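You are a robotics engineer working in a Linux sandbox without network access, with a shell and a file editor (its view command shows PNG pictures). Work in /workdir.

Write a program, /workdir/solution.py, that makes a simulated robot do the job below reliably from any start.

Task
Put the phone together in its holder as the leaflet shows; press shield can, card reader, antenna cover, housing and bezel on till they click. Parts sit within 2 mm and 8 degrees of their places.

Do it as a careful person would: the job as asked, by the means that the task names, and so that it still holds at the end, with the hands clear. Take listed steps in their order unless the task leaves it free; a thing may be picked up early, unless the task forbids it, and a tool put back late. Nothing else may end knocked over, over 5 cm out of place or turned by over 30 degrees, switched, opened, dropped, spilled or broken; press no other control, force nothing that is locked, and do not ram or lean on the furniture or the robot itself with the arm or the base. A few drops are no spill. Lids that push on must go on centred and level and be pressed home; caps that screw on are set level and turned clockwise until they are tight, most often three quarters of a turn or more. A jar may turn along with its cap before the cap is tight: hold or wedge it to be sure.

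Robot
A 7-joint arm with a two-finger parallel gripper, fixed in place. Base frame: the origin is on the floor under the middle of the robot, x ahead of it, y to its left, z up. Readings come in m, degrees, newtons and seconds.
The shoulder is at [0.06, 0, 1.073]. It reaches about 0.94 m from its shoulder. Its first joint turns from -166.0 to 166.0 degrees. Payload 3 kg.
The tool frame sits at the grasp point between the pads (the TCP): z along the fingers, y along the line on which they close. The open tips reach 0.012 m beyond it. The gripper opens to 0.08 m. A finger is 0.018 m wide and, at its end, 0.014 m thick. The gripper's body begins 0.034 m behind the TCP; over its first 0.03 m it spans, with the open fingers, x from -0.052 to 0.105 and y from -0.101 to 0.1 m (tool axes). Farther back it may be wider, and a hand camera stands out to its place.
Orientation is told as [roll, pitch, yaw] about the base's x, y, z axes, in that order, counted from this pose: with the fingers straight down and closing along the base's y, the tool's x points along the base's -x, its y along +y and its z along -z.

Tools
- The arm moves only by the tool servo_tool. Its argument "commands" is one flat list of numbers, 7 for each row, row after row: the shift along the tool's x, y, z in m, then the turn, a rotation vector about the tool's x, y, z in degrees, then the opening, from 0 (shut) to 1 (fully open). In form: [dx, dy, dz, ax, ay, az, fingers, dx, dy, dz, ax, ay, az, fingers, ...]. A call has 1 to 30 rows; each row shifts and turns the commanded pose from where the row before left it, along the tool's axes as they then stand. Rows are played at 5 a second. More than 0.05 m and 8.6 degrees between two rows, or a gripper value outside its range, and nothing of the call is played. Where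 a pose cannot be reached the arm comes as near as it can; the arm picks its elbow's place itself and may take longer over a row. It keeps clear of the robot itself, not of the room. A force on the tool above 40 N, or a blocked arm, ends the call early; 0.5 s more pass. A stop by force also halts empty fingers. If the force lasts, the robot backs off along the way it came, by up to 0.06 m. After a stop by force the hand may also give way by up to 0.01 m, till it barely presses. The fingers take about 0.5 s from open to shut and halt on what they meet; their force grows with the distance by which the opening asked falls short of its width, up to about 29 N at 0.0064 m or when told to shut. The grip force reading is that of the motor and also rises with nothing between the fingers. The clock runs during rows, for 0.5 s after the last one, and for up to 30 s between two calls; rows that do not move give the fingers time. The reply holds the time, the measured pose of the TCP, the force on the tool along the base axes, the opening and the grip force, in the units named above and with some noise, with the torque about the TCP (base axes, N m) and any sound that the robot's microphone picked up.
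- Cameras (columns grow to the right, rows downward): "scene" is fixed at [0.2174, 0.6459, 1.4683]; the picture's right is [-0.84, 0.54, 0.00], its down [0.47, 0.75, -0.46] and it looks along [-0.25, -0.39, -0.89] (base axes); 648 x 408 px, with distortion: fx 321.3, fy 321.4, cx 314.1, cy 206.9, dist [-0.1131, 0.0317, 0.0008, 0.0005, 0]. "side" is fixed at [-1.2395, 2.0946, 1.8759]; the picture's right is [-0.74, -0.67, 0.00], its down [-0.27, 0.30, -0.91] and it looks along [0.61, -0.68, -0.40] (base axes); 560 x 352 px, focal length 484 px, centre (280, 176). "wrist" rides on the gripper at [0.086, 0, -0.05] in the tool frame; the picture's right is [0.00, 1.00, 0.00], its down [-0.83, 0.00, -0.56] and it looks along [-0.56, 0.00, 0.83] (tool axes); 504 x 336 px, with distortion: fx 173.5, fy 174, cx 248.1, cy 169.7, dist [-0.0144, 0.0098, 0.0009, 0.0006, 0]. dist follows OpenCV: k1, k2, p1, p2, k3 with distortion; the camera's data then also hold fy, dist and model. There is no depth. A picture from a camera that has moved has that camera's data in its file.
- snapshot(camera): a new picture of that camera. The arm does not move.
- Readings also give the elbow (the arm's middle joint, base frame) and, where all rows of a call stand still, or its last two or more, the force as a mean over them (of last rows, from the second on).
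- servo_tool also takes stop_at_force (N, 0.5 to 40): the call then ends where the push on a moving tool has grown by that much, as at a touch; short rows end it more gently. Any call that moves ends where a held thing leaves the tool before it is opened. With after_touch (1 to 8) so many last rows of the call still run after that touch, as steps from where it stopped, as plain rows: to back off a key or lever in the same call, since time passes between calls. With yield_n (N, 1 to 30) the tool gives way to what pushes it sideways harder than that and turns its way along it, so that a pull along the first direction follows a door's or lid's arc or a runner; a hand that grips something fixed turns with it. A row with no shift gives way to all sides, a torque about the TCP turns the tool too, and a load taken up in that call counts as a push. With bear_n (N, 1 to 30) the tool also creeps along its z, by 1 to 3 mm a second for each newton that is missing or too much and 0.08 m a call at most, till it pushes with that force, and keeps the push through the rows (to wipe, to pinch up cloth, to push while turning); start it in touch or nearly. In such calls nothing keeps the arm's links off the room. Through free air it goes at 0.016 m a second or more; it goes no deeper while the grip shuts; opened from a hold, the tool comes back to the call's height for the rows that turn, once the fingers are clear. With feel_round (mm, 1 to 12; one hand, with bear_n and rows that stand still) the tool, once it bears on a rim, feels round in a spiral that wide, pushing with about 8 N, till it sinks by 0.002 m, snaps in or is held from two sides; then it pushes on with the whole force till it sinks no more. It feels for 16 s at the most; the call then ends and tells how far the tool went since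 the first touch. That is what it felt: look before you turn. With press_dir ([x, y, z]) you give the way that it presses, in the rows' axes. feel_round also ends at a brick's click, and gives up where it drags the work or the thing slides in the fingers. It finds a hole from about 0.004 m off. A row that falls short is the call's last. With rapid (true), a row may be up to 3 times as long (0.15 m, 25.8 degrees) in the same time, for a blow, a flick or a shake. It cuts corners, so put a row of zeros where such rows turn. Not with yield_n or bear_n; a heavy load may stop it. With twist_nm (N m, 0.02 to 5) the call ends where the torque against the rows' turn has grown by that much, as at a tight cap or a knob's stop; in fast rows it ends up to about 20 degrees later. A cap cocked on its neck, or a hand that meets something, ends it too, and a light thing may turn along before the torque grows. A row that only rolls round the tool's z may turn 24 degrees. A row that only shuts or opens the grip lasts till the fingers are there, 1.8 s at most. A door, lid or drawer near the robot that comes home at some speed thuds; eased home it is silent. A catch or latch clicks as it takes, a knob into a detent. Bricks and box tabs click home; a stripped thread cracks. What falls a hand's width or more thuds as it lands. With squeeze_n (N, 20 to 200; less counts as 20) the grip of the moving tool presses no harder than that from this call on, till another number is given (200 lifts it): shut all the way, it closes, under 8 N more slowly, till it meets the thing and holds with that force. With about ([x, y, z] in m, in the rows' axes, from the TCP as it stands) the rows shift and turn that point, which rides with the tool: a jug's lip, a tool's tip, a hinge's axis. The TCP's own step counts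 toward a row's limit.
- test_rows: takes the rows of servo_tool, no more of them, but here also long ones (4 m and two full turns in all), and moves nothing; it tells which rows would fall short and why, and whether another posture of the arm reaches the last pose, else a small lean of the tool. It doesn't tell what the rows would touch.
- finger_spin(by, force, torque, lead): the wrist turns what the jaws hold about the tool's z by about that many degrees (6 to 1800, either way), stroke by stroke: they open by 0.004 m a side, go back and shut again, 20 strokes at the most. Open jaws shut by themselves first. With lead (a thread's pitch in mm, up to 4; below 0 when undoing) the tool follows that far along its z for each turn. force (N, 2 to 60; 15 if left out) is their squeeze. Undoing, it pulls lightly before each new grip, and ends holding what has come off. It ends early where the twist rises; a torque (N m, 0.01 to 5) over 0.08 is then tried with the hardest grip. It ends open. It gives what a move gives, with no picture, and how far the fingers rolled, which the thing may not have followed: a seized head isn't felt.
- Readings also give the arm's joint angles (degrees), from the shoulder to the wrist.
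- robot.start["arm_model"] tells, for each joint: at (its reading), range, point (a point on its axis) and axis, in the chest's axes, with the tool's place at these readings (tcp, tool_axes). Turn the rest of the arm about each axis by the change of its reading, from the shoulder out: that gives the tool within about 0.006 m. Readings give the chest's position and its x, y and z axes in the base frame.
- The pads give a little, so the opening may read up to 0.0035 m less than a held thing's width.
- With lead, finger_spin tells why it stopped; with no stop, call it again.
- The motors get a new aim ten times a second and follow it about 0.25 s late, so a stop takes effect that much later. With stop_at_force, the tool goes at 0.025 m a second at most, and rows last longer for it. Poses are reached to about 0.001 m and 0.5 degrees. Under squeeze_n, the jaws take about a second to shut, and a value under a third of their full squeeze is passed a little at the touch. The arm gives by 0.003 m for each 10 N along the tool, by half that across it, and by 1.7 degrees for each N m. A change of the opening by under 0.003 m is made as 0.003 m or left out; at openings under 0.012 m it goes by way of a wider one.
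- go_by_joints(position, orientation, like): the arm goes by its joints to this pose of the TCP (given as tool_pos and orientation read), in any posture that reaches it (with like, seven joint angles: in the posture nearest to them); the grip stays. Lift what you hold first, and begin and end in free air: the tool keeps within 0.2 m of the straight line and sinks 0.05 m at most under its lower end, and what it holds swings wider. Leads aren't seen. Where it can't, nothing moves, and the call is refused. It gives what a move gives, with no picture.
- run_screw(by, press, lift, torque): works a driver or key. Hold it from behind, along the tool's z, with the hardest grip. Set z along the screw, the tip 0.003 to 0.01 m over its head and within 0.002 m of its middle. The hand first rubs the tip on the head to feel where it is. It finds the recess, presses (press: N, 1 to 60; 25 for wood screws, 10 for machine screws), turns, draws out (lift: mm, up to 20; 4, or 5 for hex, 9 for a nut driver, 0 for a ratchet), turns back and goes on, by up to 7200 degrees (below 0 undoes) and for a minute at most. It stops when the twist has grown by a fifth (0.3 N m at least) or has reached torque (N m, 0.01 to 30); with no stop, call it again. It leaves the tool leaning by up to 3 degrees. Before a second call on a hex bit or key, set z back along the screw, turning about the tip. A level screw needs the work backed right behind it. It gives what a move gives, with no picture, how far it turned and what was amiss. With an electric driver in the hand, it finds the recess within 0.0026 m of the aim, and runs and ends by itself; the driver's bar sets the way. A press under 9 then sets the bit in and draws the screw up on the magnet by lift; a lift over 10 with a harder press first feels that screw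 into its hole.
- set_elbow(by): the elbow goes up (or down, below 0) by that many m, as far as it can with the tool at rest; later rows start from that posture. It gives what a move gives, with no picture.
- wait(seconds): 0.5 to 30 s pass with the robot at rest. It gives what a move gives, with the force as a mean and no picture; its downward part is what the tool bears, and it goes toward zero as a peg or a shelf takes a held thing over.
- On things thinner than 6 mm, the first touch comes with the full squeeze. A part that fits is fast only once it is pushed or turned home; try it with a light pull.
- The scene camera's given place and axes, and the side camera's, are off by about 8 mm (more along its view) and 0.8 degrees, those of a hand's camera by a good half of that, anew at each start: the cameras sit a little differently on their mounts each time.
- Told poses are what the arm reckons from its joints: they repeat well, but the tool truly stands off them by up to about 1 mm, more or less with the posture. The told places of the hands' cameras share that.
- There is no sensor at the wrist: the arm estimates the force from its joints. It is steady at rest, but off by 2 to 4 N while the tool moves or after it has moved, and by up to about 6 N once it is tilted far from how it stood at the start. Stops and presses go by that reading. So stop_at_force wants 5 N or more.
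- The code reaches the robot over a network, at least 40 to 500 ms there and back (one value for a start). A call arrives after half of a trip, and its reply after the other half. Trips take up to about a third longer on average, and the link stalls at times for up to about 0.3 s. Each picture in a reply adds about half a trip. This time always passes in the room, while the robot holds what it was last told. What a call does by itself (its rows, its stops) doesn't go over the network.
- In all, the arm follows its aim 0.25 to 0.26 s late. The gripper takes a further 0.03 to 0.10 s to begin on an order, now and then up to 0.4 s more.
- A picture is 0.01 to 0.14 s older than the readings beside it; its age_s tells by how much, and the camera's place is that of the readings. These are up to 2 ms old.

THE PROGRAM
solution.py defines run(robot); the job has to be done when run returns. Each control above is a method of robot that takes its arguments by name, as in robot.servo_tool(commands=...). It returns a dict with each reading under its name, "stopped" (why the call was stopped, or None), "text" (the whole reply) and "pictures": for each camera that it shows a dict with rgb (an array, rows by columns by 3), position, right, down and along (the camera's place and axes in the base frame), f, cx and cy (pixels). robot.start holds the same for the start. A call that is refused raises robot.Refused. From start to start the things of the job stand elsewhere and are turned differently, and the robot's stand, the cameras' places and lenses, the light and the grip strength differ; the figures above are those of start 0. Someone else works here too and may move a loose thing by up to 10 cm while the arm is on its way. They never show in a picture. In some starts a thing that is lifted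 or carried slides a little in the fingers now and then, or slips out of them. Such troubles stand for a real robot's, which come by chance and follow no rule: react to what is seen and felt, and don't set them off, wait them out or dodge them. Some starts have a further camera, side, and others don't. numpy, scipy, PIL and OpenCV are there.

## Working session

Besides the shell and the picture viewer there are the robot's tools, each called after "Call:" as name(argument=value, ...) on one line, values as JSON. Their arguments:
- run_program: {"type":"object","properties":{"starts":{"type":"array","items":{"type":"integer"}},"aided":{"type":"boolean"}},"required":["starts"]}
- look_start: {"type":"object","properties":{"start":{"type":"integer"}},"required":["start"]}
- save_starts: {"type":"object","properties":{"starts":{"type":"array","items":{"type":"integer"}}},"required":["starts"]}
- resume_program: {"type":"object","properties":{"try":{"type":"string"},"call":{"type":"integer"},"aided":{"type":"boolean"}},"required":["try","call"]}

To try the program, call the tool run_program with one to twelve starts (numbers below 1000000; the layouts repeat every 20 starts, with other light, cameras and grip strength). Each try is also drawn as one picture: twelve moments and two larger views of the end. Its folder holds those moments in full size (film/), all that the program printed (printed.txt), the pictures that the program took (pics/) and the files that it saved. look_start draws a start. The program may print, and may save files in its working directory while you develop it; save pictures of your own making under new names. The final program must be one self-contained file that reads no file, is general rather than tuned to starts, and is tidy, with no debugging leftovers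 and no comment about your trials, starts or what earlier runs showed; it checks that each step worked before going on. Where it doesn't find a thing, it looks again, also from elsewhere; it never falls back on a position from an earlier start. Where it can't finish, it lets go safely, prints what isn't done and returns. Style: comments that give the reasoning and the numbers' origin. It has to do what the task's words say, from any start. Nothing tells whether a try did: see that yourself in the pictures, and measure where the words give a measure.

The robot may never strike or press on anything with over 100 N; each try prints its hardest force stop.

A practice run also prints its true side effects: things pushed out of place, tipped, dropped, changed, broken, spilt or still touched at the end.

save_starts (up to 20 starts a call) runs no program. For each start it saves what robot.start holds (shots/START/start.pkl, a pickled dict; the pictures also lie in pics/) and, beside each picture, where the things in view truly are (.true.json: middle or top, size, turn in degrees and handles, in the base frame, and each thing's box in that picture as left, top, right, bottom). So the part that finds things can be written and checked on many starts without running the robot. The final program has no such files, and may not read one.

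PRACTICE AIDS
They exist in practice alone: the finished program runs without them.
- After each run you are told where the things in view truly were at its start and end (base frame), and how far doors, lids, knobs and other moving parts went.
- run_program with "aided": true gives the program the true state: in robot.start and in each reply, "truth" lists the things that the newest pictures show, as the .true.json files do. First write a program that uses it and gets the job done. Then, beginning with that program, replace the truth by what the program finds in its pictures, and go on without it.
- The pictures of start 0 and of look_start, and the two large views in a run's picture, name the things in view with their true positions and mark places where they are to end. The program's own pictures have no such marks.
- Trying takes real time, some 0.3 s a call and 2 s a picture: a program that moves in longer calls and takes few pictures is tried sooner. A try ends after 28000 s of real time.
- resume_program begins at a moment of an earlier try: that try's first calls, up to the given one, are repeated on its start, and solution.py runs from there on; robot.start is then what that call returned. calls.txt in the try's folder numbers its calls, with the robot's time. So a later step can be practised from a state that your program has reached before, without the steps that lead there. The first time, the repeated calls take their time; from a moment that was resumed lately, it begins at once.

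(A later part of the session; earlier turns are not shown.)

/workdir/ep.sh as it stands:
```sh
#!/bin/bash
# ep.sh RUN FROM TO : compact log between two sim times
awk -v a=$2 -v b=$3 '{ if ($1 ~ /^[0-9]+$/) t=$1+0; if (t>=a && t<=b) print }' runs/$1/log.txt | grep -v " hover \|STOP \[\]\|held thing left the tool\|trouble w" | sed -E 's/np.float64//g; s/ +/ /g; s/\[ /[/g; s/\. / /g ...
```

```bash
cd /workdir; ./ep.sh 032_start239 160 760 | grep -v "^[0-9]* p[0-9]* follow"; echo; head -3 runs/032_start233/log.txt | cut -c1-200;  grep " pick " runs/032_start233/log.txt | head -5 | cut -c1-150
```

```text
163 p27 pick SMALL CAMERA like 0.94 t0 s0 l0 g4 0 [-0 -0.4 -0.2] -0 t0 floor 0.0
168 p27 grip w 10.0 lead 2.8 
170 p27 chaos SMALL CAMERA main
224 p43 srv ['shield can'] low []
267 p44 feel 0.1 8.1
278 p44 pick SMALL CAMERA like 1.53 t0 s0 l0 g4 0 [-0.6 -0.2 -0.2] -0 t0 floor 0.2
283 p44 grip w 10.0 lead 2.8 
294 p44 put [0 0] high -0.4
299 p45 seat [0.6 -0 ] 0.0 like 1.17 m1.5 [-0.3 -0.2 -2.2] -0 t0
307 p45 top -2.3
319 p48 inspect sc up [11 11] like 1.30 at [1 -52 28] true [2 -52 25] t0
330 p48 feel -3.2 3.2
333 p49 seat [0.3 -0.7] 0.4 like 1.47 m2.1 [-0.5 -0.3 -2.2] -0 t0
341 p49 top -2.1
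352 p52 inspect sc up [11 11] like 1.13 at [1 -52 28] true [2 -52 25] t0
364 p52 feel -3.1 3.3
376 p52 pick SMALL CAMERA like 1.13 t0 s0 l0 g4 None [-1 -0.2 -0.1] -0 t0 floor 4.8
381 p52 grip w 6.6 lead 0.8 
390 p52 aside 0.6
415 p55 pick SMALL CAMERA like 1.56 t0 s0 l0 g4 0 [-0.2 -0.6 -0.2] -1 t0 floor 0.2
420 p55 grip w 10.1 lead 2.8 
435 p55 put [0 0] high -0.2
441 p56 seat [1.2 -0.1] 0.0 like 1.17 m1.5 [0.4 0.4 -2.2] -0 t0
448 p56 top -2.2
460 p59 inspect sc up [11 11] like 1.39 at [1 -52 28] true [1 -53 25] t0
471 p59 feel -3.4 3.0
474 p60 seat [0.1 -0.1] -0.4 like 1.37 m2.0 [0 0.6 -2.2] 0 t0
481 p60 top -2.4
493 p63 inspect sc up [11 11] like 1.15 at [0 -53 28] true [1 -53 25] t0
505 p63 feel -3.3 3.1
517 p63 pick SMALL CAMERA like 1.15 t0 s0 l0 g4 None [-0.5 0.3 0.1] 0 t0 floor 5.1
522 p63 grip w 6.8 lead 0.8 
531 p63 aside 0.1
556 p66 pick SMALL CAMERA like 1.53 t0 s0 l0 g4 0 [0 -0.3 -0.2] 0 t0 floor 0.3
562 p66 grip w 10.0 lead 2.7 
576 p66 put [0 0] high 0.0
582 p67 seat [0.6 0.4] 1.1 like 1.21 m1.5 [0.9 -0.2 -2.2] -0 t0
590 p67 top -2.2
601 p70 inspect sc up [11 11] like 1.31 at [1 -52 28] true [0 -52 25] t0
611 p70 feel -3.4 3.0
614 p71 seat [0.6 -0.6] 0.4 like 1.40 m2.0 [0.9 -0.3 -2.2] -0 t0
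622 p71 top -2.3
633 p74 inspect sc up [11 11] like 1.13 at [0 -53 28] true [0 -52 25] t0
644 p74 feel -3.4 3.0
657 p74 pick SMALL CAMERA like 1.13 t0 s0 l0 g4 None [0.1 -0.3 0.2] -1 t0 floor 5.0
662 p74 grip w 6.6 lead 1.0 
671 p74 aside 0.1
696 p77 pick SMALL CAMERA like 1.62 t0 s0 l0 g4 0 [-0.6 -0.4 -0.2] -0 t0 floor 0.1
702 p77 grip w 10.1 lead 2.9 
715 p77 put [0 0] high -0.4
721 p78 seat [0.5 0.9] -0.4 like 1.18 m1.5 [0.2 0.7 -2.2] -0 t0
728 p78 top -2.2
740 p81 inspect sc up [11 11] like 1.33 at [1 -53 28] true [1 -53 25] t0
751 p81 feel -3.2 3.2
754 p82 seat [-0.4 -0 ] 0.0 like 1.37 m2.0 [0.2 0.5 -2.2] -0 t0

   0   0 p0 mat [568. 460. 750. 138.] 0.83989257
   9   5 p2 holder [(array([574.4, 479.1, 748.1, -45.1]), np.float64(1.791761061998761)), (array([574.4, 479.1, 748.1, 134.9]), np.float64(1.725485860124722))]
  81  31 p12 cal 22 [10.  -2.1 -1.2  0.1 -0.   0.2] [570.1 470.2 749.3 -45. ] [-0.7 -0.9 15.7] 0 t0 [ 0.  -0.1  0.   0.1] leaf 0.88 (array([2.5, 4.5]), np.float64(1.7))
 173  67 p27 pick SMALL CAMERA like 1.57 t0 s0 l12 g4 None [ 0.5 -0.3 -2.3] 0 t0 floor 0.5 [ 0.3 -0.6]
 223  92 p30 pick SMALL CAMERA like 1.41 t0 s0 l0 g4 0 [-0.7 -1.1 -2.3] 1 t0 floor 0.2 [0.6 0. ]
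 271 116 p32 pick MAIN CAMERA like 1.65 t0 s0 l0 g4 0 [-1.  -0.6 -2.3] -1 t0 floor 0.0 [ 0.4 -0.4]
 319 140 p34 pick EARPIECE like 2.54 t0 s0 l0 g4 0 [-0.4 -0.8 -2.3] 0 t0 floor -0.4 [-0.1 -0.2]
 365 164 p36 pick CHARGING PORT like 1.41 t0 s3 l0 g4 1 [-1.4 -0.5 -2.3] 1 t0 floor -0.2 [-0.3  0.1]
```

```bash
cd /workdir; ./ep.sh 032_start237 560 1300 | grep -v "^[0-9]* p[0-9]* follow" | head -60; echo ======; ./ep.sh 032_start238 560 1300 | grep -v "^[0-9]* p[0-9]* follow" | head -40
```

```text
562 p61 grip w 17.1 lead 2.5 
565 p61 chaos CHARGING PORT main
614 p77 srv ['port'] low [('shield can', 0.78)]
614 p77 try port up [12 18] like -1.00 at [9 -7 30] true [8 -7 27] t0
646 p78 inspect port up [12 18] like 1.81 at [8 -7 28] true [8 -7 27] t0
657 p78 feel -1.3 2.1
678 p78 slid [34.1 -33.8 0 ]
702 p82 inspect port over [18 5] like 0.86 at [63 -11 0] true [19 -6 27] t0
746 p82 feel -12.1 -0.1
782 p96 srv ['port'] low [('shield can', 0.73)]
782 p96 try port up [12 18] like -1.00 at [18 -6 30] true [19 -6 27] t0
814 p97 inspect port up [12 18] like 1.79 at [18 -7 28] true [19 -6 27] t0
832 p97 feel -1.4 2.0
855 p97 slid [34 -33.9 0 ]
882 p101 inspect port over [18 5] like 0.89 at [63 -10 0] true [19 -6 27] t0
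913 p101 feel -11.8 0.2
949 p115 srv ['port'] low [('shield can', 0.78)]
949 p115 try port up [12 18] like -1.00 at [17 -5 30] true [19 -6 27] t0
981 p116 inspect port up [12 18] like 1.80 at [18 -6 28] true [19 -6 27] t0
996 p116 feel -1.4 2.0
1017 p116 slid [34 -33.8 0 ]
1043 p120 inspect port over [18 5] like 0.91 at [63 -10 0] true [19 -5 27] t0
1071 p120 feel -12.0 0.0
1107 p134 srv ['port'] low [('shield can', 0.78)]
1107 p134 try port up [12 18] like -1.00 at [18 -4 30] true [19 -5 27] t0
1139 p135 inspect port up [12 18] like 1.85 at [18 -5 28] true [19 -5 27] t0
1156 p135 feel -1.4 2.0
1178 p135 slid [34 -33.8 0 ]
1204 p139 inspect port over [18 5] like 0.90 at [63 -9 0] true [19 -4 27] t0
1236 p139 feel -12.1 -0.1
1271 p153 srv ['port'] low [('shield can', 0.79)]
1271 p153 try port up [12 18] like -1.00 at [18 -3 30] true [19 -4 27] t0
======
563 p72 pick CHARGING PORT like 1.83 t180 s-3 l0 g4 1 [-0 0.1 -0.4] 0 t0 floor 0.2
567 p72 grip w 17.2 lead 2.0 
569 p72 chaos CHARGING PORT main
618 p88 srv ['port'] low []
618 p88 try port up [12 18] like -1.00 at [4 3 30] true [4 4 27] t0
650 p89 inspect port up [12 18] like 1.95 at [4 3 28] true [4 4 27] t0
659 p89 feel -1.4 2.0
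681 p89 slid [33.9 -33.9 0 ]
716 p93 inspect port over [18 5] like 0.83 at [62 -4 0] true [17 6 27] t0
767 p93 feel -12.1 -0.1
802 p107 srv ['port'] low []
802 p107 try port up [12 18] like -1.00 at [15 6 30] true [17 6 27] t0
834 p108 inspect port up [12 18] like 1.98 at [16 6 28] true [17 6 27] t0
847 p108 feel -1.0 2.4
870 p108 slid [33.9 -33.9 0 ]
896 p112 inspect port over [18 5] like 0.81 at [64 13 0] true [18 8 27] t0
935 p112 feel -12.3 -0.3
970 p126 srv ['port'] low []
970 p126 try port up [12 18] like -1.00 at [17 8 30] true [18 8 27] t0
1002 p127 inspect port up [12 18] like 1.87 at [18 7 28] true [18 8 27] t0
1018 p127 feel -1.2 2.2
1038 p127 slid [33.9 -33.9 0 ]
1063 p131 inspect port over [18 5] like 0.83 at [64 3 0] true [19 9 27] t0
1091 p131 feel -11.9 0.1
1126 p145 srv ['port'] low []
1126 p145 try port up [12 18] like -1.00 at [18 8 30] true [19 9 27] t0
1158 p146 inspect port up [12 18] like 1.89 at [19 8 28] true [19 9 27] t0
1177 p146 feel -1.4 2.0
1199 p146 slid [34 -33.9 0 ]
1224 p150 inspect port over [18 5] like 0.84 at [63 -4 0] true [19 9 27] t0
1254 p150 feel -11.8 0.2
1288 p164 srv ['port'] low []
1288 p164 try port up [12 18] like -1.00 at [18 9 30] true [19 9 27] t0
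```

```bash
cd /workdir && ls && wc -l src/*.py && cat build.sh && cat src/a_head.py
```

```text
base.py
build.sh
cal1.py
cal2.npy
cal2.py
cal20.pkl
cal20b.pkl
cal3.py
cal4.py
cal5.npy
chaos.py
data.py
ep.sh
ex1.py
ex2.py
ex3.py
ex4.py
ex5.py
ex6.py
f1.py
geo.py
k1.py
l1.py
lay.py
mkexp.py
o0
o1
o1.py
o2.py
pics
refine.py
runs
sheet.py
shots
show.py
show2.py
show3.py
solution.py
src
src_023
src_024
src_027
src_old
start0
sub.py
summ.py
sv0.pkl
sv1.pkl
t1.py
t10.py
t11.py
t12.py
t13.py
t14.py
t15.py
t16.py
t17.py
t18.py
t19.py
t2.py
t20.py
t21.py
t22.py
t23.py
t24.py
t3.py
t4.py
t5.py
t6.py
t7.py
t8.py
t9.py
tr.py
v
vis0.py
x1.py
x2.py
x3.py
x4.py
x5.py
x6.py
z2.py
z3.py
zoom.py
  186 src/a_head.py
  182 src/b_survey.py
  218 src/b_vision.py
  123 src/c_arm.py
  214 src/core.py
  276 src/d_plan.py
   83 src/dev.py
   11 src/e1.py
   25 src/e2.py
  500 src/e_job.py
 1818 total
#!/bin/bash
cd /workdir
cat src/a_head.py src/b_vision.py src/b_survey.py src/c_arm.py src/d_plan.py src/e_job.py > /tmp/all.py
if [ "$1" = final ]; then grep -v '^ *dbg(' /tmp/all.py > solution.py; else cat /tmp/all.py src/dev.py $1 > solution.py; fi
python -c "import ast;ast.parse(open('/workdir/solution.py').read())"; wc -l solution.py
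"""Assemble the phone in its holder, step by step as the leaflet shows.

The hand camera is calibrated on the phone frame's gold dots, the loose parts are
found by their outlines and markings, and each is gripped, lowered by touch into
its place, checked and, where the task says so, pressed till it clicks.

Units are mm, degrees and newtons. A pose is (x, y, z of the underside, yaw).
"""
import itertools
import re
from collections import Counter
from contextlib import suppress
from dataclasses import dataclass, replace
from functools import cached_property

import cv2
import numpy as np
from scipy.optimize import least_squares
from scipy.spatial.transform import Rotation

UP = np.array([0.0, 0.0, 1.0])
DOWN = np.diag([-1.0, 1.0, -1.0])  # the tool's axes at roll = pitch = yaw = 0

# ---------------------------------------------------------------- the things
# Sizes were measured in rectified pictures of the hand camera, heights by touch.
# They are given in the phone frame's axes: origin in its middle, y to the cameras.
MAT, MAT_THICKNESS = (460, 240), 7
PLATE, PLATE_TOP = (96, 176), 18  # the holder's base plate, centred on the mat
STOPS, STOPS_TOP = ((77, 72), (32, 146)), 25  # the blocks round the frame, as two crossed boxes
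DECK = 27.0  # the floor of the frame's pockets, above the mat
RIBS = 2.6  # the pockets' walls, above the deck
GUIDES = (((25.8, -48.5, DECK), (-25.8, -48.5, DECK)), (3.5, 12), 8.4)  # the antenna cover's: places, size, height
PHONE = (60, 130)
GOLD_DOTS = np.array([[x, y, DECK] for x in (-25.6, 25.6) for y in (19, -37)])

# Typical colours in the hand camera; only their differences within a part count.
SILVER, WHITE, GREY, BLACK = (125, 124, 120), (185, 182, 176), (85, 85, 85), (42, 42, 44)
GOLD, ORANGE, RED = (140, 115, 55), (160, 84, 42), (138, 49, 46)
GREEN, BLUE, NAVY = (40, 93, 63), (44, 75, 125), (31, 32, 42)


@dataclass(frozen=True)
class Patch:
    """A level rectangle with rounded corners, or a disc, seen on top of a thing."""
    x: float
    y: float
    width: float
    length: float
    z: float
    colour: tuple = GREY
    radius: float = 0.6


def disc(x, diameter, z, colour, y=0):
    return Patch(x, y, diameter, diameter, z, colour, diameter / 2)


@dataclass(frozen=True)
class Part:
    name: str
    patches: tuple  # the outline first, then the markings from below upward
    period: int  # it looks the same after a turn by this much
    seat: tuple  # its middle in the frame and its underside above the deck; None while overturned
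    axis: int  # the fingers close along its x (0) or y (1): there they have room at the seat
    tip: float  # fingertips above its underside: just clear of the ribs round its seat
    shifts: tuple = (0,)  # where the fingers may sit along its other axis, best first
    clicks: bool = False
    tilt: float = 0  # about its axis, while it leans on some edge

    @cached_property
    def tilted(self):
        """The tilt as a matrix, and the part's extent along its own axes."""
        return (Rotation.from_euler("xy"[self.axis], self.tilt, degrees=True).as_matrix(),
                np.array([self.patches[0].width, self.patches[0].length, max(patch.z for patch in self.patches)]))

    @cached_property
    def size(self):
        return np.abs(self.tilted[0][:2]) @ self.tilted[1]

    @cached_property
    def height(self):
        return np.abs(self.tilted[0][2]) @ self.tilted[1]

    @property
    def radius(self):
        return np.hypot(*self.size) / 2

    def as_it_lies(self, points):
        """Points of the level part, tilted about its middle and set down again."""
        turn, extent = self.tilted
        return (points - UP * extent[2] / 2) @ turn.T + UP * self.height / 2

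    @property
    def looks(self):
        """The ways it can lie: upright, upside down, on its long side, or leaning.

        Only its top is marked. To turn it over, the fingers close along x and hold it near one end
        of y, for a long lever. Their corners reach 4.5 mm down its sides, so that the rest hangs free.
        """
        body, (short, long) = self.patches[0], sorted(self.size)
        back = Part(self.name, (Patch(0, 0, short, long, self.height, body.colour),), 180,
                    None, 0, self.height - 4.5, (long / 2 - max(3, body.radius),))
        side = Part(self.name, (Patch(0, 0, long, body.z, short, body.colour),), 180, None, 0, 0)
        # A level look still matches at a tilt of 20 degrees, and past 60 a part topples.
        return (self, back, side, *(replace(look, period=360, axis=way % 2, tilt=tilt * (1 if way < 2 else -1))
                                    for look in (self, back) for way in range(look.period // 90) for tilt in (30, 50)))


PARTS = (
    Part("small camera", (Patch(0, 0, 11, 11, 5.9, GOLD), disc(0, 8, 8, BLACK)),
         90, (-1.2, 52.5, 0), 1, 2.6, (0, 2.5, -2.5)),
    Part("main camera", (Patch(0, 0, 14, 14, 5.8, SILVER), disc(0, 10.4, 8, BLACK)),
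         90, (-16.5, 52.5, 0), 1, 2.6, (0, -2.5)),
    Part("earpiece", (Patch(0, 0, 16, 10, 6, WHITE), Patch(0, 0, 11.6, 5.6, 6, GREY)),
         180, (15.6, 52.5, 0), 1, 2.6, (0, 3)),
    Part("charging port", (Patch(0, 0, 12, 18, 5, BLUE), Patch(0, -5, 9, 8, 5, SILVER),
                           Patch(0, 5.2, 7.2, 3.2, 5, GOLD)),
         360, (4.6, -48.5, 0), 1, 2.3, (0, 3, -3)),
    Part("loudspeaker", (Patch(0, 0, 20, 18, 5.5, BLACK), Patch(0, 0, 15.3, 12.3, 5.5, SILVER)),
         180, (-14, -48.5, 0), 1, 2.5, (0, -3)),
    Part("haptic motor", (Patch(0, 0, 9, 18, 5.5, ORANGE), Patch(0, 0, 5.2, 12, 5.5, SILVER)),
         180, (17.7, -48.5, 0), 1, 2.5, (3.5,)),
    Part("antenna cover", (Patch(0, 0, 48, 18, 4, GREY),
                           *(Patch(half * x, half * y, width, length, 4, GOLD, 0) for half in (1, -1)
                             for x, y, width, length in ((10.8, -4.2, 18.4, 1.3), (10.9, 4.2, 14, 1.3),
                                                         (2.3, -2.1, 1.3, 3), (17.4, 2.1, 1.3, 3)))),
         180, (0, -48.5, 5.5), 1, 0.8, (0, 5, -5), True),
    Part("main board", (Patch(0, 0, 50, 22, 3.6, GREEN), Patch(-10, 0, 23.4, 15.6, 6.2, SILVER, 1.5),
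                        Patch(-13, 0, 11.8, 11.8, 6.2, BLACK), Patch(-2.6, 0, 5.8, 8.8, 6.2, BLACK)),
         360, (0, 31.5, 0), 0, 1.3, (0, -3)),
    Part("shield can", (Patch(0, 0, 27, 19, 4.4, SILVER),
                        *(disc(x, 1.4, 4.4, GREY, y) for x in (-9, -3, 3, 9) for y in (-5, 5))),
         180, (-10, 31.5, 3.8), 0, 1.1, (0, -3), True),
    Part("card reader", (Patch(0, 0, 16, 17, 4.2, RED), Patch(0, 0, 11.4, 12.4, 4.2, SILVER)),
         180, (14.5, 31.5, 3.8), 1, 1.1, (0, 2.5), True),
    Part("pouch battery", (Patch(0, 0, 48, 52, 7.5, BLACK), Patch(0, 21.2, 44.2, 6, 7.5, GOLD),
                           Patch(0, -15.5, 27, 7.8, 7.5, WHITE)),
         360, (0, -9, 0), 0, 2.8, (0, 6, -6)),
    Part("back housing", (Patch(0, 0, 60, 130, 14, ORANGE, 10), Patch(-8.5, 52.5, 29.5, 14.3, 14, NAVY)),
         360, (0, 0, -2.3), 0, 3.0, (0, 10, -10), True),
    Part("camera bezel", (Patch(0, 0, 35, 20, 5.6, BLACK, 4),
                          disc(-7.3, 13, 5.6, SILVER), disc(-7.3, 10.8, 5.6, NAVY),
                          disc(7.7, 9.6, 5.6, SILVER), disc(7.7, 7.6, 5.6, NAVY)),
         360, (-8.5, 52.5, 10.3), 1, 1.4, (0, 5, -5), True),
)

# The mat, the plate and the frame's two big pockets (painted 1 mm inside their ribs).
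HOLDER = (Patch(0, 0, *MAT, 0, radius=15), Patch(0, 0, *PLATE, PLATE_TOP, radius=6),
          Patch(0, 31.5, 48, 20, DECK), Patch(0, -9, 46, 50, DECK))

# The leaflet is 420 wide and leans back; its orange drawings of the phone are given as
# (x, distance up the sheet, half width, half length, slant) from the middle of its foot.
LEAFLET_HALF_WIDTH, LEAFLET_LEAN = 210, 29
LEAFLET_DRAWINGS = ((-27, 49, 17, 31, -25), (125, 44, 15, 29, 0), (151, 133, 13, 25, -22),
                    (-150, 25, 30, 12, 0))


# ---------------------------------------------------------------- geometry
def spin(degrees):
    """The turn about the vertical."""
    c, s = np.cos(np.radians(degrees)), np.sin(np.radians(degrees))
    return np.array([[c, -s, 0], [s, c, 0], [0, 0, 1.0]])


def wrap(degrees, period=360):
    return (degrees + period / 2) % period - period / 2


def placed(points, poses):
    """A thing's own points in the base frame; with many poses, one set for each."""
    points, poses = np.asarray(points, float), np.asarray(poses, float)
    poses = poses.reshape(poses.shape[:-1] + (1,) * (points.ndim - 1) + (4,))
    c, s = np.cos(np.radians(poses[..., 3])), np.sin(np.radians(poses[..., 3]))
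    x, y, z = np.moveaxis(points, -1, 0)
    return np.stack([c * x - s * y, s * x + c * y, z + 0 * c], -1) + poses[..., :3]


def local(points, pose):
    """Points of the base frame in a thing's own axes."""
    return (points - pose[:3]) @ spin(pose[3])


def lattice(*ranges):
    return np.stack(np.meshgrid(*ranges, indexing="ij"), -1).reshape(-1, len(ranges))
```

```bash
cd /workdir && cat src/b_vision.py
```

```text
# ---------------------------------------------------------------- pictures
class View:
    """A picture together with the place and axes of its camera."""

    def __init__(self, picture):
        self.picture = picture
        self.rgb = picture["rgb"].astype(np.float32)
        smooth = cv2.GaussianBlur(self.rgb, (0, 0), 0.6)
        self.du, self.dv = cv2.Scharr(smooth, -1, 1, 0) / 32, cv2.Scharr(smooth, -1, 0, 1) / 32
        self.position = np.array(picture["position"]) * 1000
        self.axes = np.array([picture["right"], picture["down"], picture["along"]], float)
        self.last_row = len(self.rgb) - 2

    def project(self, points):
        """Pixels (column, row), by OpenCV's lens model."""
        lens = self.picture
        x, y, depth = np.moveaxis((points - self.position) @ self.axes.T, -1, 0)
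        # Far outside the picture the model folds back, so such rays are held at its rim.
        x, y = (np.clip(a / np.maximum(depth, 1e-3), -1.7, 1.7) for a in (x, y))
        k1, k2, p1, p2, k3 = lens.get("dist", np.zeros(5))
        r2 = x * x + y * y
        gain = 1 + r2 * (k1 + r2 * (k2 + r2 * k3))
        u = x * gain + 2 * p1 * x * y + p2 * (r2 + 2 * x * x)
        v = y * gain + 2 * p2 * x * y + p1 * (r2 + 2 * y * y)
        return np.stack([u * lens["f"] + lens["cx"], v * lens.get("fy", lens["f"]) + lens["cy"]], -1)

    def shows(self, points):
        u, v = np.moveaxis(self.project(points), -1, 0)
        return (u > 1) & (u < self.rgb.shape[1] - 2) & (v > 1) & (v < self.last_row)

    def sample(self, image, points):
        """An image of this view's size, read where the points appear."""
        pixels = self.project(points).astype(np.float32)
        values = cv2.remap(image, pixels.reshape(len(pixels), -1, 2), None, cv2.INTER_CUBIC,
                           borderMode=cv2.BORDER_REPLICATE)
        return values.reshape(pixels.shape[:-1] + image.shape[2:])

    def sharpness(self, points):
        """Pixels per mm of a level surface at these points (root of the area's scale)."""
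        rays = points - self.position
        depth = np.maximum(rays @ self.axes[2], 1)
        return self.picture["f"] * np.sqrt(np.abs(rays[..., 2]) / depth ** 3)


class HandView(View):
    """A picture of the hand camera, placed from the tool's readings.

    The camera's own told place is offset against the told TCP, and it is the TCP
    that has to get there. The mount is 3 shifts and 3 turns off the nominal one.
    """
    PLACE = np.array([86.0, 0, -50])
    AXES = np.array([[0, 1, 0], [-0.829, 0, -0.5592], [-0.5592, 0, 0.829]])
    FINGER_EDGE = np.array([11.0, 0, 14])  # tool axes: 2 mm outside the tips' near edge

    def __init__(self, picture, tcp, tool_axes, mount):
        super().__init__(picture)
        self.tcp, self.tool_axes = tcp, tool_axes
        self.remount(mount)

    def remount(self, mount):
        self.position = self.tcp + self.tool_axes @ (self.PLACE + mount[:3])
        self.axes = Rotation.from_rotvec(mount[3:6], degrees=True).as_matrix() @ self.AXES @ self.tool_axes.T
        self.last_row = self.project(self.tcp + self.tool_axes @ self.FINGER_EDGE)[1]
        return self

    def gold_dot(self, point, reach):
        """The pixel of the gold dot (2.5 across) within reach of this point, or None."""
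        u, v = self.project(point).astype(int)
        scale = self.sharpness(point)
        half = int(reach * scale) + 2
        if min(u, v) < half or u + half >= self.rgb.shape[1] or v > self.last_row - 3:
            return None
        red, green, blue = np.moveaxis(self.rgb[v - half:v + half + 1, u - half:u + half + 1], -1, 0)
        yellow = (red + green) / 2 - blue
        yellow -= np.median(yellow)
        smooth = cv2.GaussianBlur(yellow, (0, 0), 1)
        if smooth.max() < 8:  # twice what grain gives on the grey frame
            return None
        rows, columns = np.indices(yellow.shape)
        row, column = np.unravel_index(smooth.argmax(), smooth.shape)
        weight = np.clip(yellow - smooth.max() / 4, 0, None)
        weight *= np.hypot(rows - row, columns - column) < 2 * scale + 2
        return np.array([u + (weight * columns).sum() / weight.sum(), v + (weight * rows).sum() / weight.sum()]) - half


def outline(patches, piece=3.0):
    """The patches' edges as short pieces of four points each, and their directions."""
    along = (np.arange(4) + 0.5) / 4
    points, directions = [], []
    for patch in patches:
        if patch.radius * 2 == patch.width:
            count = 8 if patch.width > piece else 3
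            angle = 2 * np.pi / count * (np.arange(count)[:, None] + along)
            way = np.stack([np.cos(angle), np.sin(angle), 0 * angle], -1)
            points.append(way * patch.radius + (patch.x, patch.y, patch.z))
            directions.append(np.cross(UP, way))
            continue
        for side in range(4):
            span, across = (patch.width, patch.length)[::-1 if side % 2 else 1]
            span -= 2 * patch.radius
            if span < 2:
                continue
            count = max(1, round(span / piece))
            run = ((np.arange(count)[:, None, None] + along[:, None]) / count - 0.5) * span
            way, inward = spin(90 * side).T[:2]
            points.append(run * way - inward * across / 2 + (patch.x, patch.y, patch.z))
            directions.append(np.broadcast_to(way, points[-1].shape))
    return np.concatenate(points), np.concatenate(directions)


def edge_score(view, edges, poses):
    """How well the picture's edges follow these, for each of some nearby poses.

    The colour step across each piece counts with either sign, as glare can turn it
    round, and by its logarithm, so that one hard shadow cannot outvote faint edges.
    """
    points, directions = edges
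    middle = poses.mean(0)
    way = view.project(placed(points + directions / 10, middle)) - view.project(placed(points, middle))
    way /= np.linalg.norm(way, axis=-1, keepdims=True) + 1e-9
    spots = placed(points, poses)
    step = view.sample(view.du, spots) * way[..., 1:] - view.sample(view.dv, spots) * way[..., :1]
    return np.log1p(np.linalg.norm(step.mean(-2), axis=-1) / 4).mean(-1)


def climb(score, pose, reach, step, rounds=4):
    """The best pose within reach: tried all over in steps, then in ever finer ones."""
    pose, reach, step = (np.array(a, float) for a in (pose, reach, step))
    for _ in range(rounds):
        tries = pose + lattice(*(np.arange(-n, n + 1) * s for n, s in zip(np.round(reach / step), step)))
        scores = np.concatenate([score(some) for some in np.array_split(tries, len(tries) // 400 + 1)])
        pose, reach, step = tries[scores.argmax()], step * (reach > 0), step / 2
    return pose, scores.max()


def fit_edges(views, edges, pose, reach, turn):
    """The pose near this one at which the edges fit best, and their score."""
    pixel = 1 / max(view.sharpness(pose[:3]) for view in views)  # an edge's peak is about this wide
    radius = np.abs(edges[0][..., :2]).max()
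    return climb(lambda poses: np.mean([edge_score(view, edges, poses) for view in views], 0), pose,
                 (reach, reach, 0, turn), (pixel, pixel, 1, min(3, np.degrees(pixel / radius))))


def fit_plate(views, pose):
    """The pose near this one of the holder's plate, whose dark outline shows against the mat."""
    points, directions = outline(HOLDER[1:2], 8)
    shown = [view.shows(placed(points, pose)).all(1) for view in views]
    return climb(lambda poses: sum(edge_score(view, (points[seen], directions[seen]), poses) for view, seen in zip(views, shown)),
                 pose, (10, 10, 0, 3), (1, 1, 1, 0.6))[0]


def find_mat(views):
    """The mat's rough pose, from where the pictures show its blue; None if they don't."""
    cell = 12.0
    xs = np.arange(-1100, 1101, cell)
    ring = lattice(*[np.arange(-25, 26) * cell] * 2, [0])
    masks = []
    for view in views:
        red, green, blue = np.moveaxis(view.rgb, -1, 0)
        # The mat has (B - R) / (B + R) near 0.45; the room's dark blue is much dimmer.
        masks.append(np.float32((blue - red > 0.22 * (blue + red)) & (green > red) & (blue > 50)))
    best, pose = 0, None
    for z in np.arange(600, 961, 15.0):  # from a low table to a high bench
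        points = lattice(xs, xs, [z]).reshape(len(xs), len(xs), 3)
        votes = sum((view.sample(mask, points) - 0.3) * view.shows(points) for view, mask in zip(views, masks))
        for yaw in range(0, 180, 6):
            own = np.abs(ring @ spin(yaw))[:, :2] * 2
            on_mat, near, on_plate = ((own < size).all(1) for size in (MAT, np.add(MAT, 80), PLATE))
            kernel = 2.0 * on_mat - near - 2.0 * on_plate
            fit = cv2.filter2D(votes.astype(np.float32), -1, kernel.reshape(51, 51) / on_mat.sum())
            if fit.max() > best:
                best, pose = fit.max(), np.r_[points.reshape(-1, 3)[fit.argmax()], yaw]
    return pose, best


def find_leaflet(views, mat):
    """The pose of the leaflet's foot beyond the mat, and how well its drawings show."""
    rim = np.array([[x, y, 0] for x in (-1, 0, 1) for y in (-1, -0.5, 0, 0.5, 1) if max(abs(x), abs(y)) == 1])
    inside, outside = (np.concatenate([(rim * (w + grow, h + grow, 0)) @ spin(slant).T + (x, y, 0)
                                       for x, y, w, h, slant in LEAFLET_DRAWINGS]) for grow in (-5, 6))
    tilt = Rotation.from_euler("x", 90 - LEAFLET_LEAN, degrees=True)
    inside, outside = tilt.apply(inside), tilt.apply(outside)
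    masks = [np.float32(view.rgb[..., 0] > 1.6 * view.rgb[..., 2] + 10) for view in views]

    def in_base(poses):
        return np.c_[placed(poses[:, :3], mat), poses[:, 3] + mat[3]]

    def score(poses):
        return np.mean([view.sample(mask, placed(inside, in_base(poses)))
                        - view.sample(mask, placed(outside, in_base(poses)))
                        for view, mask in zip(views, masks)], (0, 2))

    pose, fit = climb(score, (0, 220, -MAT_THICKNESS, 0), (250, 110, 0, 25), (8, 8, 1, 3), 3)
    return in_base(pose[None])[0], fit


def calibrate(views, mount, frame):
    """Mount and frame pose that explain the gold dots in all views; and the fit's quality.

    Views from several headings tell the two apart. The frame's height is taken as given.
    """
    def dots(x):
        return placed(GOLD_DOTS, (x[6], x[7], frame[2], x[8]))

    def misses(x):
        return np.concatenate([view.remount(x).project(dots(x)[i]) - pixel for view, i, pixel in seen])

    x = np.r_[mount, frame[[0, 1, 3]]]
    for reach in (12, 4):
        seen = [(view, i, view.remount(x).gold_dot(dot, reach)) for view in views for i, dot in enumerate(dots(x))]
        seen = [sighting for sighting in seen if sighting[2] is not None]
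        if len(seen) < 12:
            return mount, frame, 0
        x = least_squares(misses, x, loss="soft_l1", f_scale=0.3).x
    good = (np.hypot(*misses(x).reshape(-1, 2).T) < 1).sum()
    return x[:6], np.array([x[6], x[7], frame[2], x[8]]), good
```

```bash
cd /workdir && cat src/b_survey.py src/c_arm.py
```

```text
def edges_of(part, first=0):
    """The outline of the part's patches, from this one on, as the part lies."""
    points, directions = outline(part.patches[first:])
    return part.as_it_lies(points), directions @ part.tilted[0].T


def swatches(part):
    """Points spread over the part's patches and the mat round them; their colours and weights."""
    body = part.patches[0]
    patches = (Patch(0, 0, body.width + 5, body.length + 5, body.z, BLUE),) + part.patches
    step = max(0.6, body.length / 40)
    points = lattice(*(np.arange(-n, n + 1) * step for n in (patches[0].width // (2 * step),
                                                             patches[0].length // (2 * step))))
    owner = np.full(len(points), -1)
    for i, patch in enumerate(patches):
        beyond = np.abs(points - (patch.x, patch.y)) - (patch.width / 2, patch.length / 2) + patch.radius
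        distance = np.hypot(*np.maximum(beyond, 0).T) + np.minimum(beyond.max(1), 0) - patch.radius
        owner[distance < 0.5] = -1  # blurred with the neighbour
        owner[distance < -0.4] = i
    points, owner = points[owner >= 0], owner[owner >= 0]
    weights = np.where(owner == 0, 0.5, 1) / np.bincount(owner)[owner]
    return (part.as_it_lies(np.c_[points, [patches[i].z for i in owner]]),
            np.array([patches[i].colour for i in owner], float), weights / weights.sum())


def colour_score(views, swatch, poses):
    """Correlation of seen and known colours, for each pose: blind to shade (a factor) and glare (an offset)."""
    points, known, weights = swatch

    def normed(colours):
        colours = (colours - (weights @ colours).mean(-1)[..., None, None]) * np.sqrt(weights)[:, None]
        return colours / (np.linalg.norm(colours, axis=(-2, -1), keepdims=True) + 1e-9)

    # A blur of 0.4 mm evens out the grilles, whose holes are 1.5 mm apart.
    seen = [view.sample(cv2.GaussianBlur(view.rgb, (0, 0), 0.4 * view.sharpness(poses[0, :3])), placed(points, poses))
            for view in views]
    return (normed(np.array(seen)) * normed(known)).sum((-2, -1)).mean(0)


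def overlap(part, pose, other, other_pose):
    """Whether the middle of either part lies within the other, seen from above."""
    return ((np.abs(local(other_pose[:3], pose)[:2]) < part.size / 2 + 3).all()
            or (np.abs(local(pose[:3], other_pose)[:2]) < other.size / 2 + 3).all())


def summits(values, count, spacing, least):
    """The places of an image's highest values, this far apart at least."""
    for _ in range(count):
        i, j = np.unravel_index(values.argmax(), values.shape)
        if values[i, j] > least:
            yield i, j
        cv2.circle(values, (int(j), int(i)), int(spacing), 0, -1)


class Survey:
    """A stretch of the bench, seen in some views, in which to search for parts."""

    def __init__(self, views, bench, middle, half_size, margin, markings=0):
        self.views, self.bench, self.maps = views, bench, {}
        self.markings = markings  # the edge score that a part's markings must reach
        # A part's middle is sought within the half size; its edges may lie in the margin beyond.
        xs, ys = (np.arange(-half, half + 1.0) for half in np.round(np.add(half_size, margin)))
        points = lattice(xs, ys, [0]).reshape(len(xs), len(ys), 3)
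        self.points = placed(points, (*middle[:2], 0, bench.frame[3]))
        self.inside = (np.abs(points[..., :2]) <= half_size).all(-1)
        self.inside &= bench.leaflet_gap(self.points + UP * bench.mat[2]) > 7  # not behind its foot

    def visible(self, view, points):
        """Which of these points the view shows past the holder."""
        clear = view.shows(points)
        eye, points = local(view.position, self.bench.frame), local(points, self.bench.frame)
        for size, top in ((PLATE, PLATE_TOP), (PHONE, DECK)):
            for z in (points[..., 2:], top):
                passing = points + (eye - points) * (z - points[..., 2:]) / (eye[2] - points[..., 2:])
                clear &= (np.abs(passing[..., :2]) * 2 > size).any(-1) | (points[..., 2] > top)
        return clear

    def blend(self, images, points):
        """The mean of one image of these points from each view; the nearest view has most of the say."""
        total, weights = 0, 1e-3
        for view, image in zip(self.views, images):
            weight = (view.sharpness(points) ** 4 * self.visible(view, points))[..., None]
            total, weights = total + image * weight, weights + weight
        return np.float32(total / weights)

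    def edge_map(self, z):
        """The edges at this height: strength times (cos, sin) of twice their angle."""
        def edges(above):
            dx, dy = cv2.Scharr(above, -1, 0, 1) / 32, cv2.Scharr(above, -1, 1, 0) / 32
            power = (dx * dx + dy * dy).sum(-1, keepdims=True) + 1e-6
            return np.dstack([(dx * dx - dy * dy).sum(-1), 2 * (dx * dy).sum(-1)]) * np.log1p(power ** 0.5 / 4) / power

        if z not in self.maps:
            points = self.points + UP * z
            self.maps[z] = self.blend((edges(view.sample(view.rgb, points)) for view in self.views), points)
        return self.maps[z]

    def changes(self, earlier, known, part):
        """Where this part may have come to lie since earlier views from the same places, but for the known parts."""
        def change(views):
            ratio = np.log(np.divide(*(view.sample(view.rgb, points).clip(0) + 12 for view in views)))
            # What is about a part's size counts, not the grain nor the arm's soft shadow.
            return np.abs(cv2.blur(ratio, (3, 3)) - cv2.blur(ratio, (31, 31))).max(-1, keepdims=True).clip(0, 0.3)

        floor = self.points + UP * self.bench.ground(self.points)[..., None]
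        points = floor + UP * 2
        # A part changes the brightness by a fifth or more; unmoved edges leave half of that.
        changed = (self.blend(map(change, zip(self.views, earlier)), points)[..., 0] > 0.2) & self.inside
        for other, pose in known:
            changed &= (np.abs(local(points, pose)[..., :2]) > other.size / 2 + 4).any(-1)
        share = cv2.GaussianBlur(np.float32(changed), (0, 0), part.radius / 2)
        return [np.r_[floor[place], self.bench.frame[3]] for place in summits(share, 2, part.radius + 6, 0.3)]

    def peaks(self, part, floor, allowed):
        """The few allowed poses on this floor where the part's edges match best."""
        cell = 1 if part.radius < 25 else 2
        left, top, width, height = cv2.boundingRect(np.uint8(allowed[::cell, ::cell]))
        if not width:
            return
        radius = int(part.radius / cell) + 2
        points, directions = (a.reshape(-1, 3) for a in edges_of(part))
        edges = self.edge_map(2 * round((floor + np.median(points[:, 2])) / 2))
        edges = np.pad(cv2.blur(edges, (2 * cell - 1,) * 2)[::cell, ::cell], ((radius,) * 2, (radius,) * 2, (0, 0)))
        edges = edges[top:top + height + 2 * radius, left:left + width + 2 * radius]
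        places, allowed = (a[::cell, ::cell][top:top + height, left:left + width] for a in (self.points, allowed))
        best, yaws = np.zeros((2, height, width), np.float32)
        crosswise = np.int_(np.abs(directions[:, 0]) > np.abs(directions[:, 1]))
        # The step moves the far corner by 1.4 cells.
        for yaw in np.linspace(0, part.period, int(part.period * radius / 80), endpoint=False):
            angle = 2 * (np.arctan2(directions[:, 1], directions[:, 0]) + np.radians(yaw + 90))
            cells = np.round(points @ spin(yaw).T / cell).astype(int) + radius
            kernels = np.zeros((2, 2 * radius + 1, 2 * radius + 1, 2), np.float32)
            np.add.at(kernels, (crosswise, cells[:, 0], cells[:, 1]), np.c_[np.cos(angle), np.sin(angle)])
            # Both the lengthwise and the crosswise edges must show, or every long straight line would match.
            match = allowed * np.prod([cv2.matchTemplate(edges, kernel, cv2.TM_CCORR).clip(0) for kernel in kernels], 0)
            yaws[match > best] = yaw
            best = np.maximum(best, match)
        # No one height suits all edges of a leaning part, so it stands out less.
        for place in summits(best, 4 + int(allowed.sum() / 1200) * bool(part.tilt), 6 / cell, 0):
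            yield np.r_[places[place][:2], floor, self.bench.frame[3] + yaws[place]]

    def share(self, view, part, points, pose):
        """How well the view shows the part's top. Seen from under 20 degrees, that would match any line."""
        eye = local(view.position, pose) - UP * part.height
        facing = eye @ part.tilted[0][:, 2] > 0.35 * np.linalg.norm(eye)
        return facing * self.visible(view, placed(points, pose)).mean() ** 4 * view.sharpness(pose[:3])

    def judge(self, part, pose):
        """The part's best pose near this one, and its likeness there: edge score times colour score."""
        edges, swatch = edges_of(part), swatches(part)
        share = [self.share(view, part, edges[0], pose) for view in self.views]
        views = [self.views[i] for i in np.argsort(share)[::-1][:3] if share[i] > 0.45 * max(share)]
        if not views:
            return pose, 0
        # Edges alone hardly tell a part from itself turned round or a rib's width aside, so the colours lead.
        turns = range(0, part.period, 90 if np.ptp(part.size) < 5 else 180)
        tries = pose + lattice(*[np.arange(-3, 4)] * 2, [0], turns)
        tries = pose, tries[colour_score(views, swatch, tries).argmax()]
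        poses, sharp = zip(*(fit_edges(views, edges, pose, 1.2, np.degrees(2.5 / part.radius)) for pose in tries))
        likeness, pose = max(zip(sharp * colour_score(views, swatch, np.array(poses)), poses), key=lambda fit: fit[0])
        dbg('marks', part, part.seat and edge_score(views[0], edges_of(part, 1), pose[None])[0])
        if part.seat and edge_score(views[0], edges_of(part, 1), pose[None]) < self.markings:
            return pose, 0
        return pose, likeness

    def sightings(self, parts, anywhere=False):
        """Where these parts may lie, on the mat or anywhere: (likeness, part, pose), the best first."""
        bench, step = self.bench, MAT_THICKNESS / 2
        levels = np.round((bench.ground(self.points) - bench.mat[2]) / step)
        sightings = []
        for level, part in itertools.product(np.unique(levels) if anywhere else [0], parts):
            near = np.ones((int(2 * part.radius) if part.tilt else 5,) * 2)
            allowed = cv2.dilate(np.float32(levels == level), near) * self.inside
            if part.tilt:  # it needs something higher to lean on
                allowed *= cv2.dilate(np.float32(levels > level), near)
            for peak in self.peaks(part, bench.mat[2] + level * step, allowed):
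                pose, likeness = self.judge(part, peak)
                # Of two looks that fit about as well, the level one is the likelier, if it can be.
                sightings.append((likeness * (0.75 if part.tilt else 1 if bench.bears(part, pose) else 0.6), part, pose))
        return sorted((sighting for sighting in sightings if not bench.taken(*sighting[1:])), key=lambda sighting: -sighting[0])


# ---------------------------------------------------------------- the arm
TIPS = 12.1  # the fingertips lie this far beyond the TCP
SEATED = 0.8  # touches repeat to 0.5 mm


class Trouble(Exception):
    """A step went otherwise than planned: time to look again."""


def attitude(heading, lean=0):
    """The tool's axes: the camera faces the heading, and a lean raises the camera's side."""
    return spin(heading) @ DOWN @ Rotation.from_euler("y", lean, degrees=True).as_matrix()


class Arm:
    """Moves are reckoned from the measured pose, so each makes up for the last one's lag."""

    def __init__(self, robot):
        self.robot, start = robot, robot.start
        self.shoulder = 1000 * (start["chest position"] + start["arm_model"]["point"][1] @ np.array(start["chest axes"]))
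        self.opening, self.snapped = 80, False
        self.read(start)

    def read(self, reply):
        self.tcp = np.array(reply["tool_pos"]) * 1000
        self.axes = Rotation.from_euler("xyz", reply["orientation"], degrees=True).as_matrix() @ DOWN
        self.heading = self.unwound(self.tcp, np.degrees(np.arctan2(-self.axes[0, 1], self.axes[1, 1])))
        self.lean = np.degrees(np.arcsin(self.axes[2, 0]))
        self.width = reply["grip_width"] * 1000
        self.push = reply["wrist_force"][2]
        self.snapped |= "snap" in reply["text"].partition("heard:")[2].partition("\n")[0]

    def bearing(self, point):
        x, y = point[:2] - self.shoulder[:2]
        return np.degrees(np.arctan2(y, x))

    def unwound(self, tcp, heading):
        """The heading, counted the way that the last joint can turn (-119 to 209 off the bearing)."""
        middle = self.bearing(tcp) + 45
        return middle + wrap(heading - middle)

    def turnable(self, tcp, heading):
        """The nearest heading within that joint's range; at its ends the elbow helps out."""
        return np.clip(self.unwound(tcp, heading), self.bearing(tcp) - 118, self.bearing(tcp) + 200)

    def reaches(self, tcp, heading, lean=0):
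        """The wrist lies 207 behind the TCP and 88 nearer; upper arm and forearm span 719."""
        along, out = attitude(heading, lean)[:, 2], tcp - self.shoulder
        across = out - along * (out @ along)
        wrist = out - 207 * along - 88 * across / np.linalg.norm(across)
        return np.linalg.norm(wrist) < 708 and abs(wrap(self.turnable(tcp, heading) - heading)) < 0.01

    def play(self, rows, **options):
        """Plays rows of shift (mm) and turn, to their end or to the touch that was asked for."""
        for first in range(0, len(rows), 30):
            commands = [float(value) for row in rows[first:first + 30]
                        for value in (*np.divide(row[:3], 1000), *row[3:], np.clip(self.opening / 80, 0, 1))]
            try:
                reply = self.robot.servo_tool(commands=commands, **options)
            except self.robot.Refused as refusal:
                raise Trouble(refusal) from refusal
            self.read(reply)
            # A folded arm is so stiff that even a slow touch can end at the 40 N stop.
            if "stop_at_force" in options and re.search("as was asked|passed its limit", reply["stopped"] or ""):
                return
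            if reply["stopped"] or "out of reach" in reply["text"]:
                raise Trouble(reply["stopped"] or "the arm fell short")

    def move(self, tcp, heading=None, lean=0, step=40):
        """Straight to this place; without a heading the tool does not turn."""
        turn = np.zeros(2) if heading is None else np.array([self.unwound(tcp, heading) - self.heading, lean - self.lean])
        count = int(max(np.linalg.norm(tcp - self.tcp) / step, np.abs(turn).sum() / 7.5)) + 1
        rows, axes = [], self.axes
        for share in np.arange(1, count + 1) / count:
            aim = axes if heading is None else attitude(*((self.heading, self.lean) + share * turn))
            rows.append([*(tcp - self.tcp) @ axes / count, *Rotation.from_matrix(axes.T @ aim).as_rotvec(degrees=True)])
            axes = aim
        self.play(rows + [[0] * 6])

    def rise(self, by, step=4):
        self.move(self.tcp + UP * by, step=step)

    def touch(self, expected, beyond=3, force=5):
        """Down till the tool touches, slowly near the TCP height expected; by how much it is higher."""
        high = np.inf
        while True:
            fast = max(0, int((self.tcp[2] - expected - 4) / 2))
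            slow = max(1, int((self.tcp[2] - expected + beyond - 2 * fast) / 0.5))
            self.play([[*-step * self.axes[2], 0, 0, 0] for step in [2] * fast + [0.5] * slow], stop_at_force=force)
            high, before = self.tcp[2] - expected, high
            dbg('touch', high, before)
            # The force reading can drift by 5 N in free air, so an early stop counts only if the tool gets no farther.
            if high < SEATED or before - high < 0.4:
                return high

    def grip(self, opening):
        """20 N is the least squeeze there is, and plenty for parts of a few grams."""
        self.opening = opening
        self.play([[0] * 6] * 3, squeeze_n=20)

    def drag(self, path, **options):
        """From a touch, bear down 1 mm more (2 to 3 N) and slide what lies under the fingers along these offsets."""
        steps = np.diff([np.zeros(3), *(path - UP), path[-1] - UP], axis=0)
        self.play([[*step @ self.axes, 0, 0, 0] for step in steps], **options)
        self.rise(7)

    def press(self):
        """From a touch, press ever harder till something snaps or the arm's own 40 N stop is met.

        Arm and work give about 0.5 mm per newton, and a snap can trip that stop too.
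        """
        sunk = 0
        with suppress(Trouble):
            while not self.snapped and sunk < 24:
                sunk += 1.5
                self.play([[*-0.5 * self.axes[2], 0, 0, 0]] * 3 + [[0] * 6])
        dbg('press', sunk, self.push, self.snapped)
        self.rise(sunk + 4)

    def view(self, mount):
        return HandView(self.robot.snapshot(camera="wrist")["pictures"]["wrist"], self.tcp, self.axes, mount)
```

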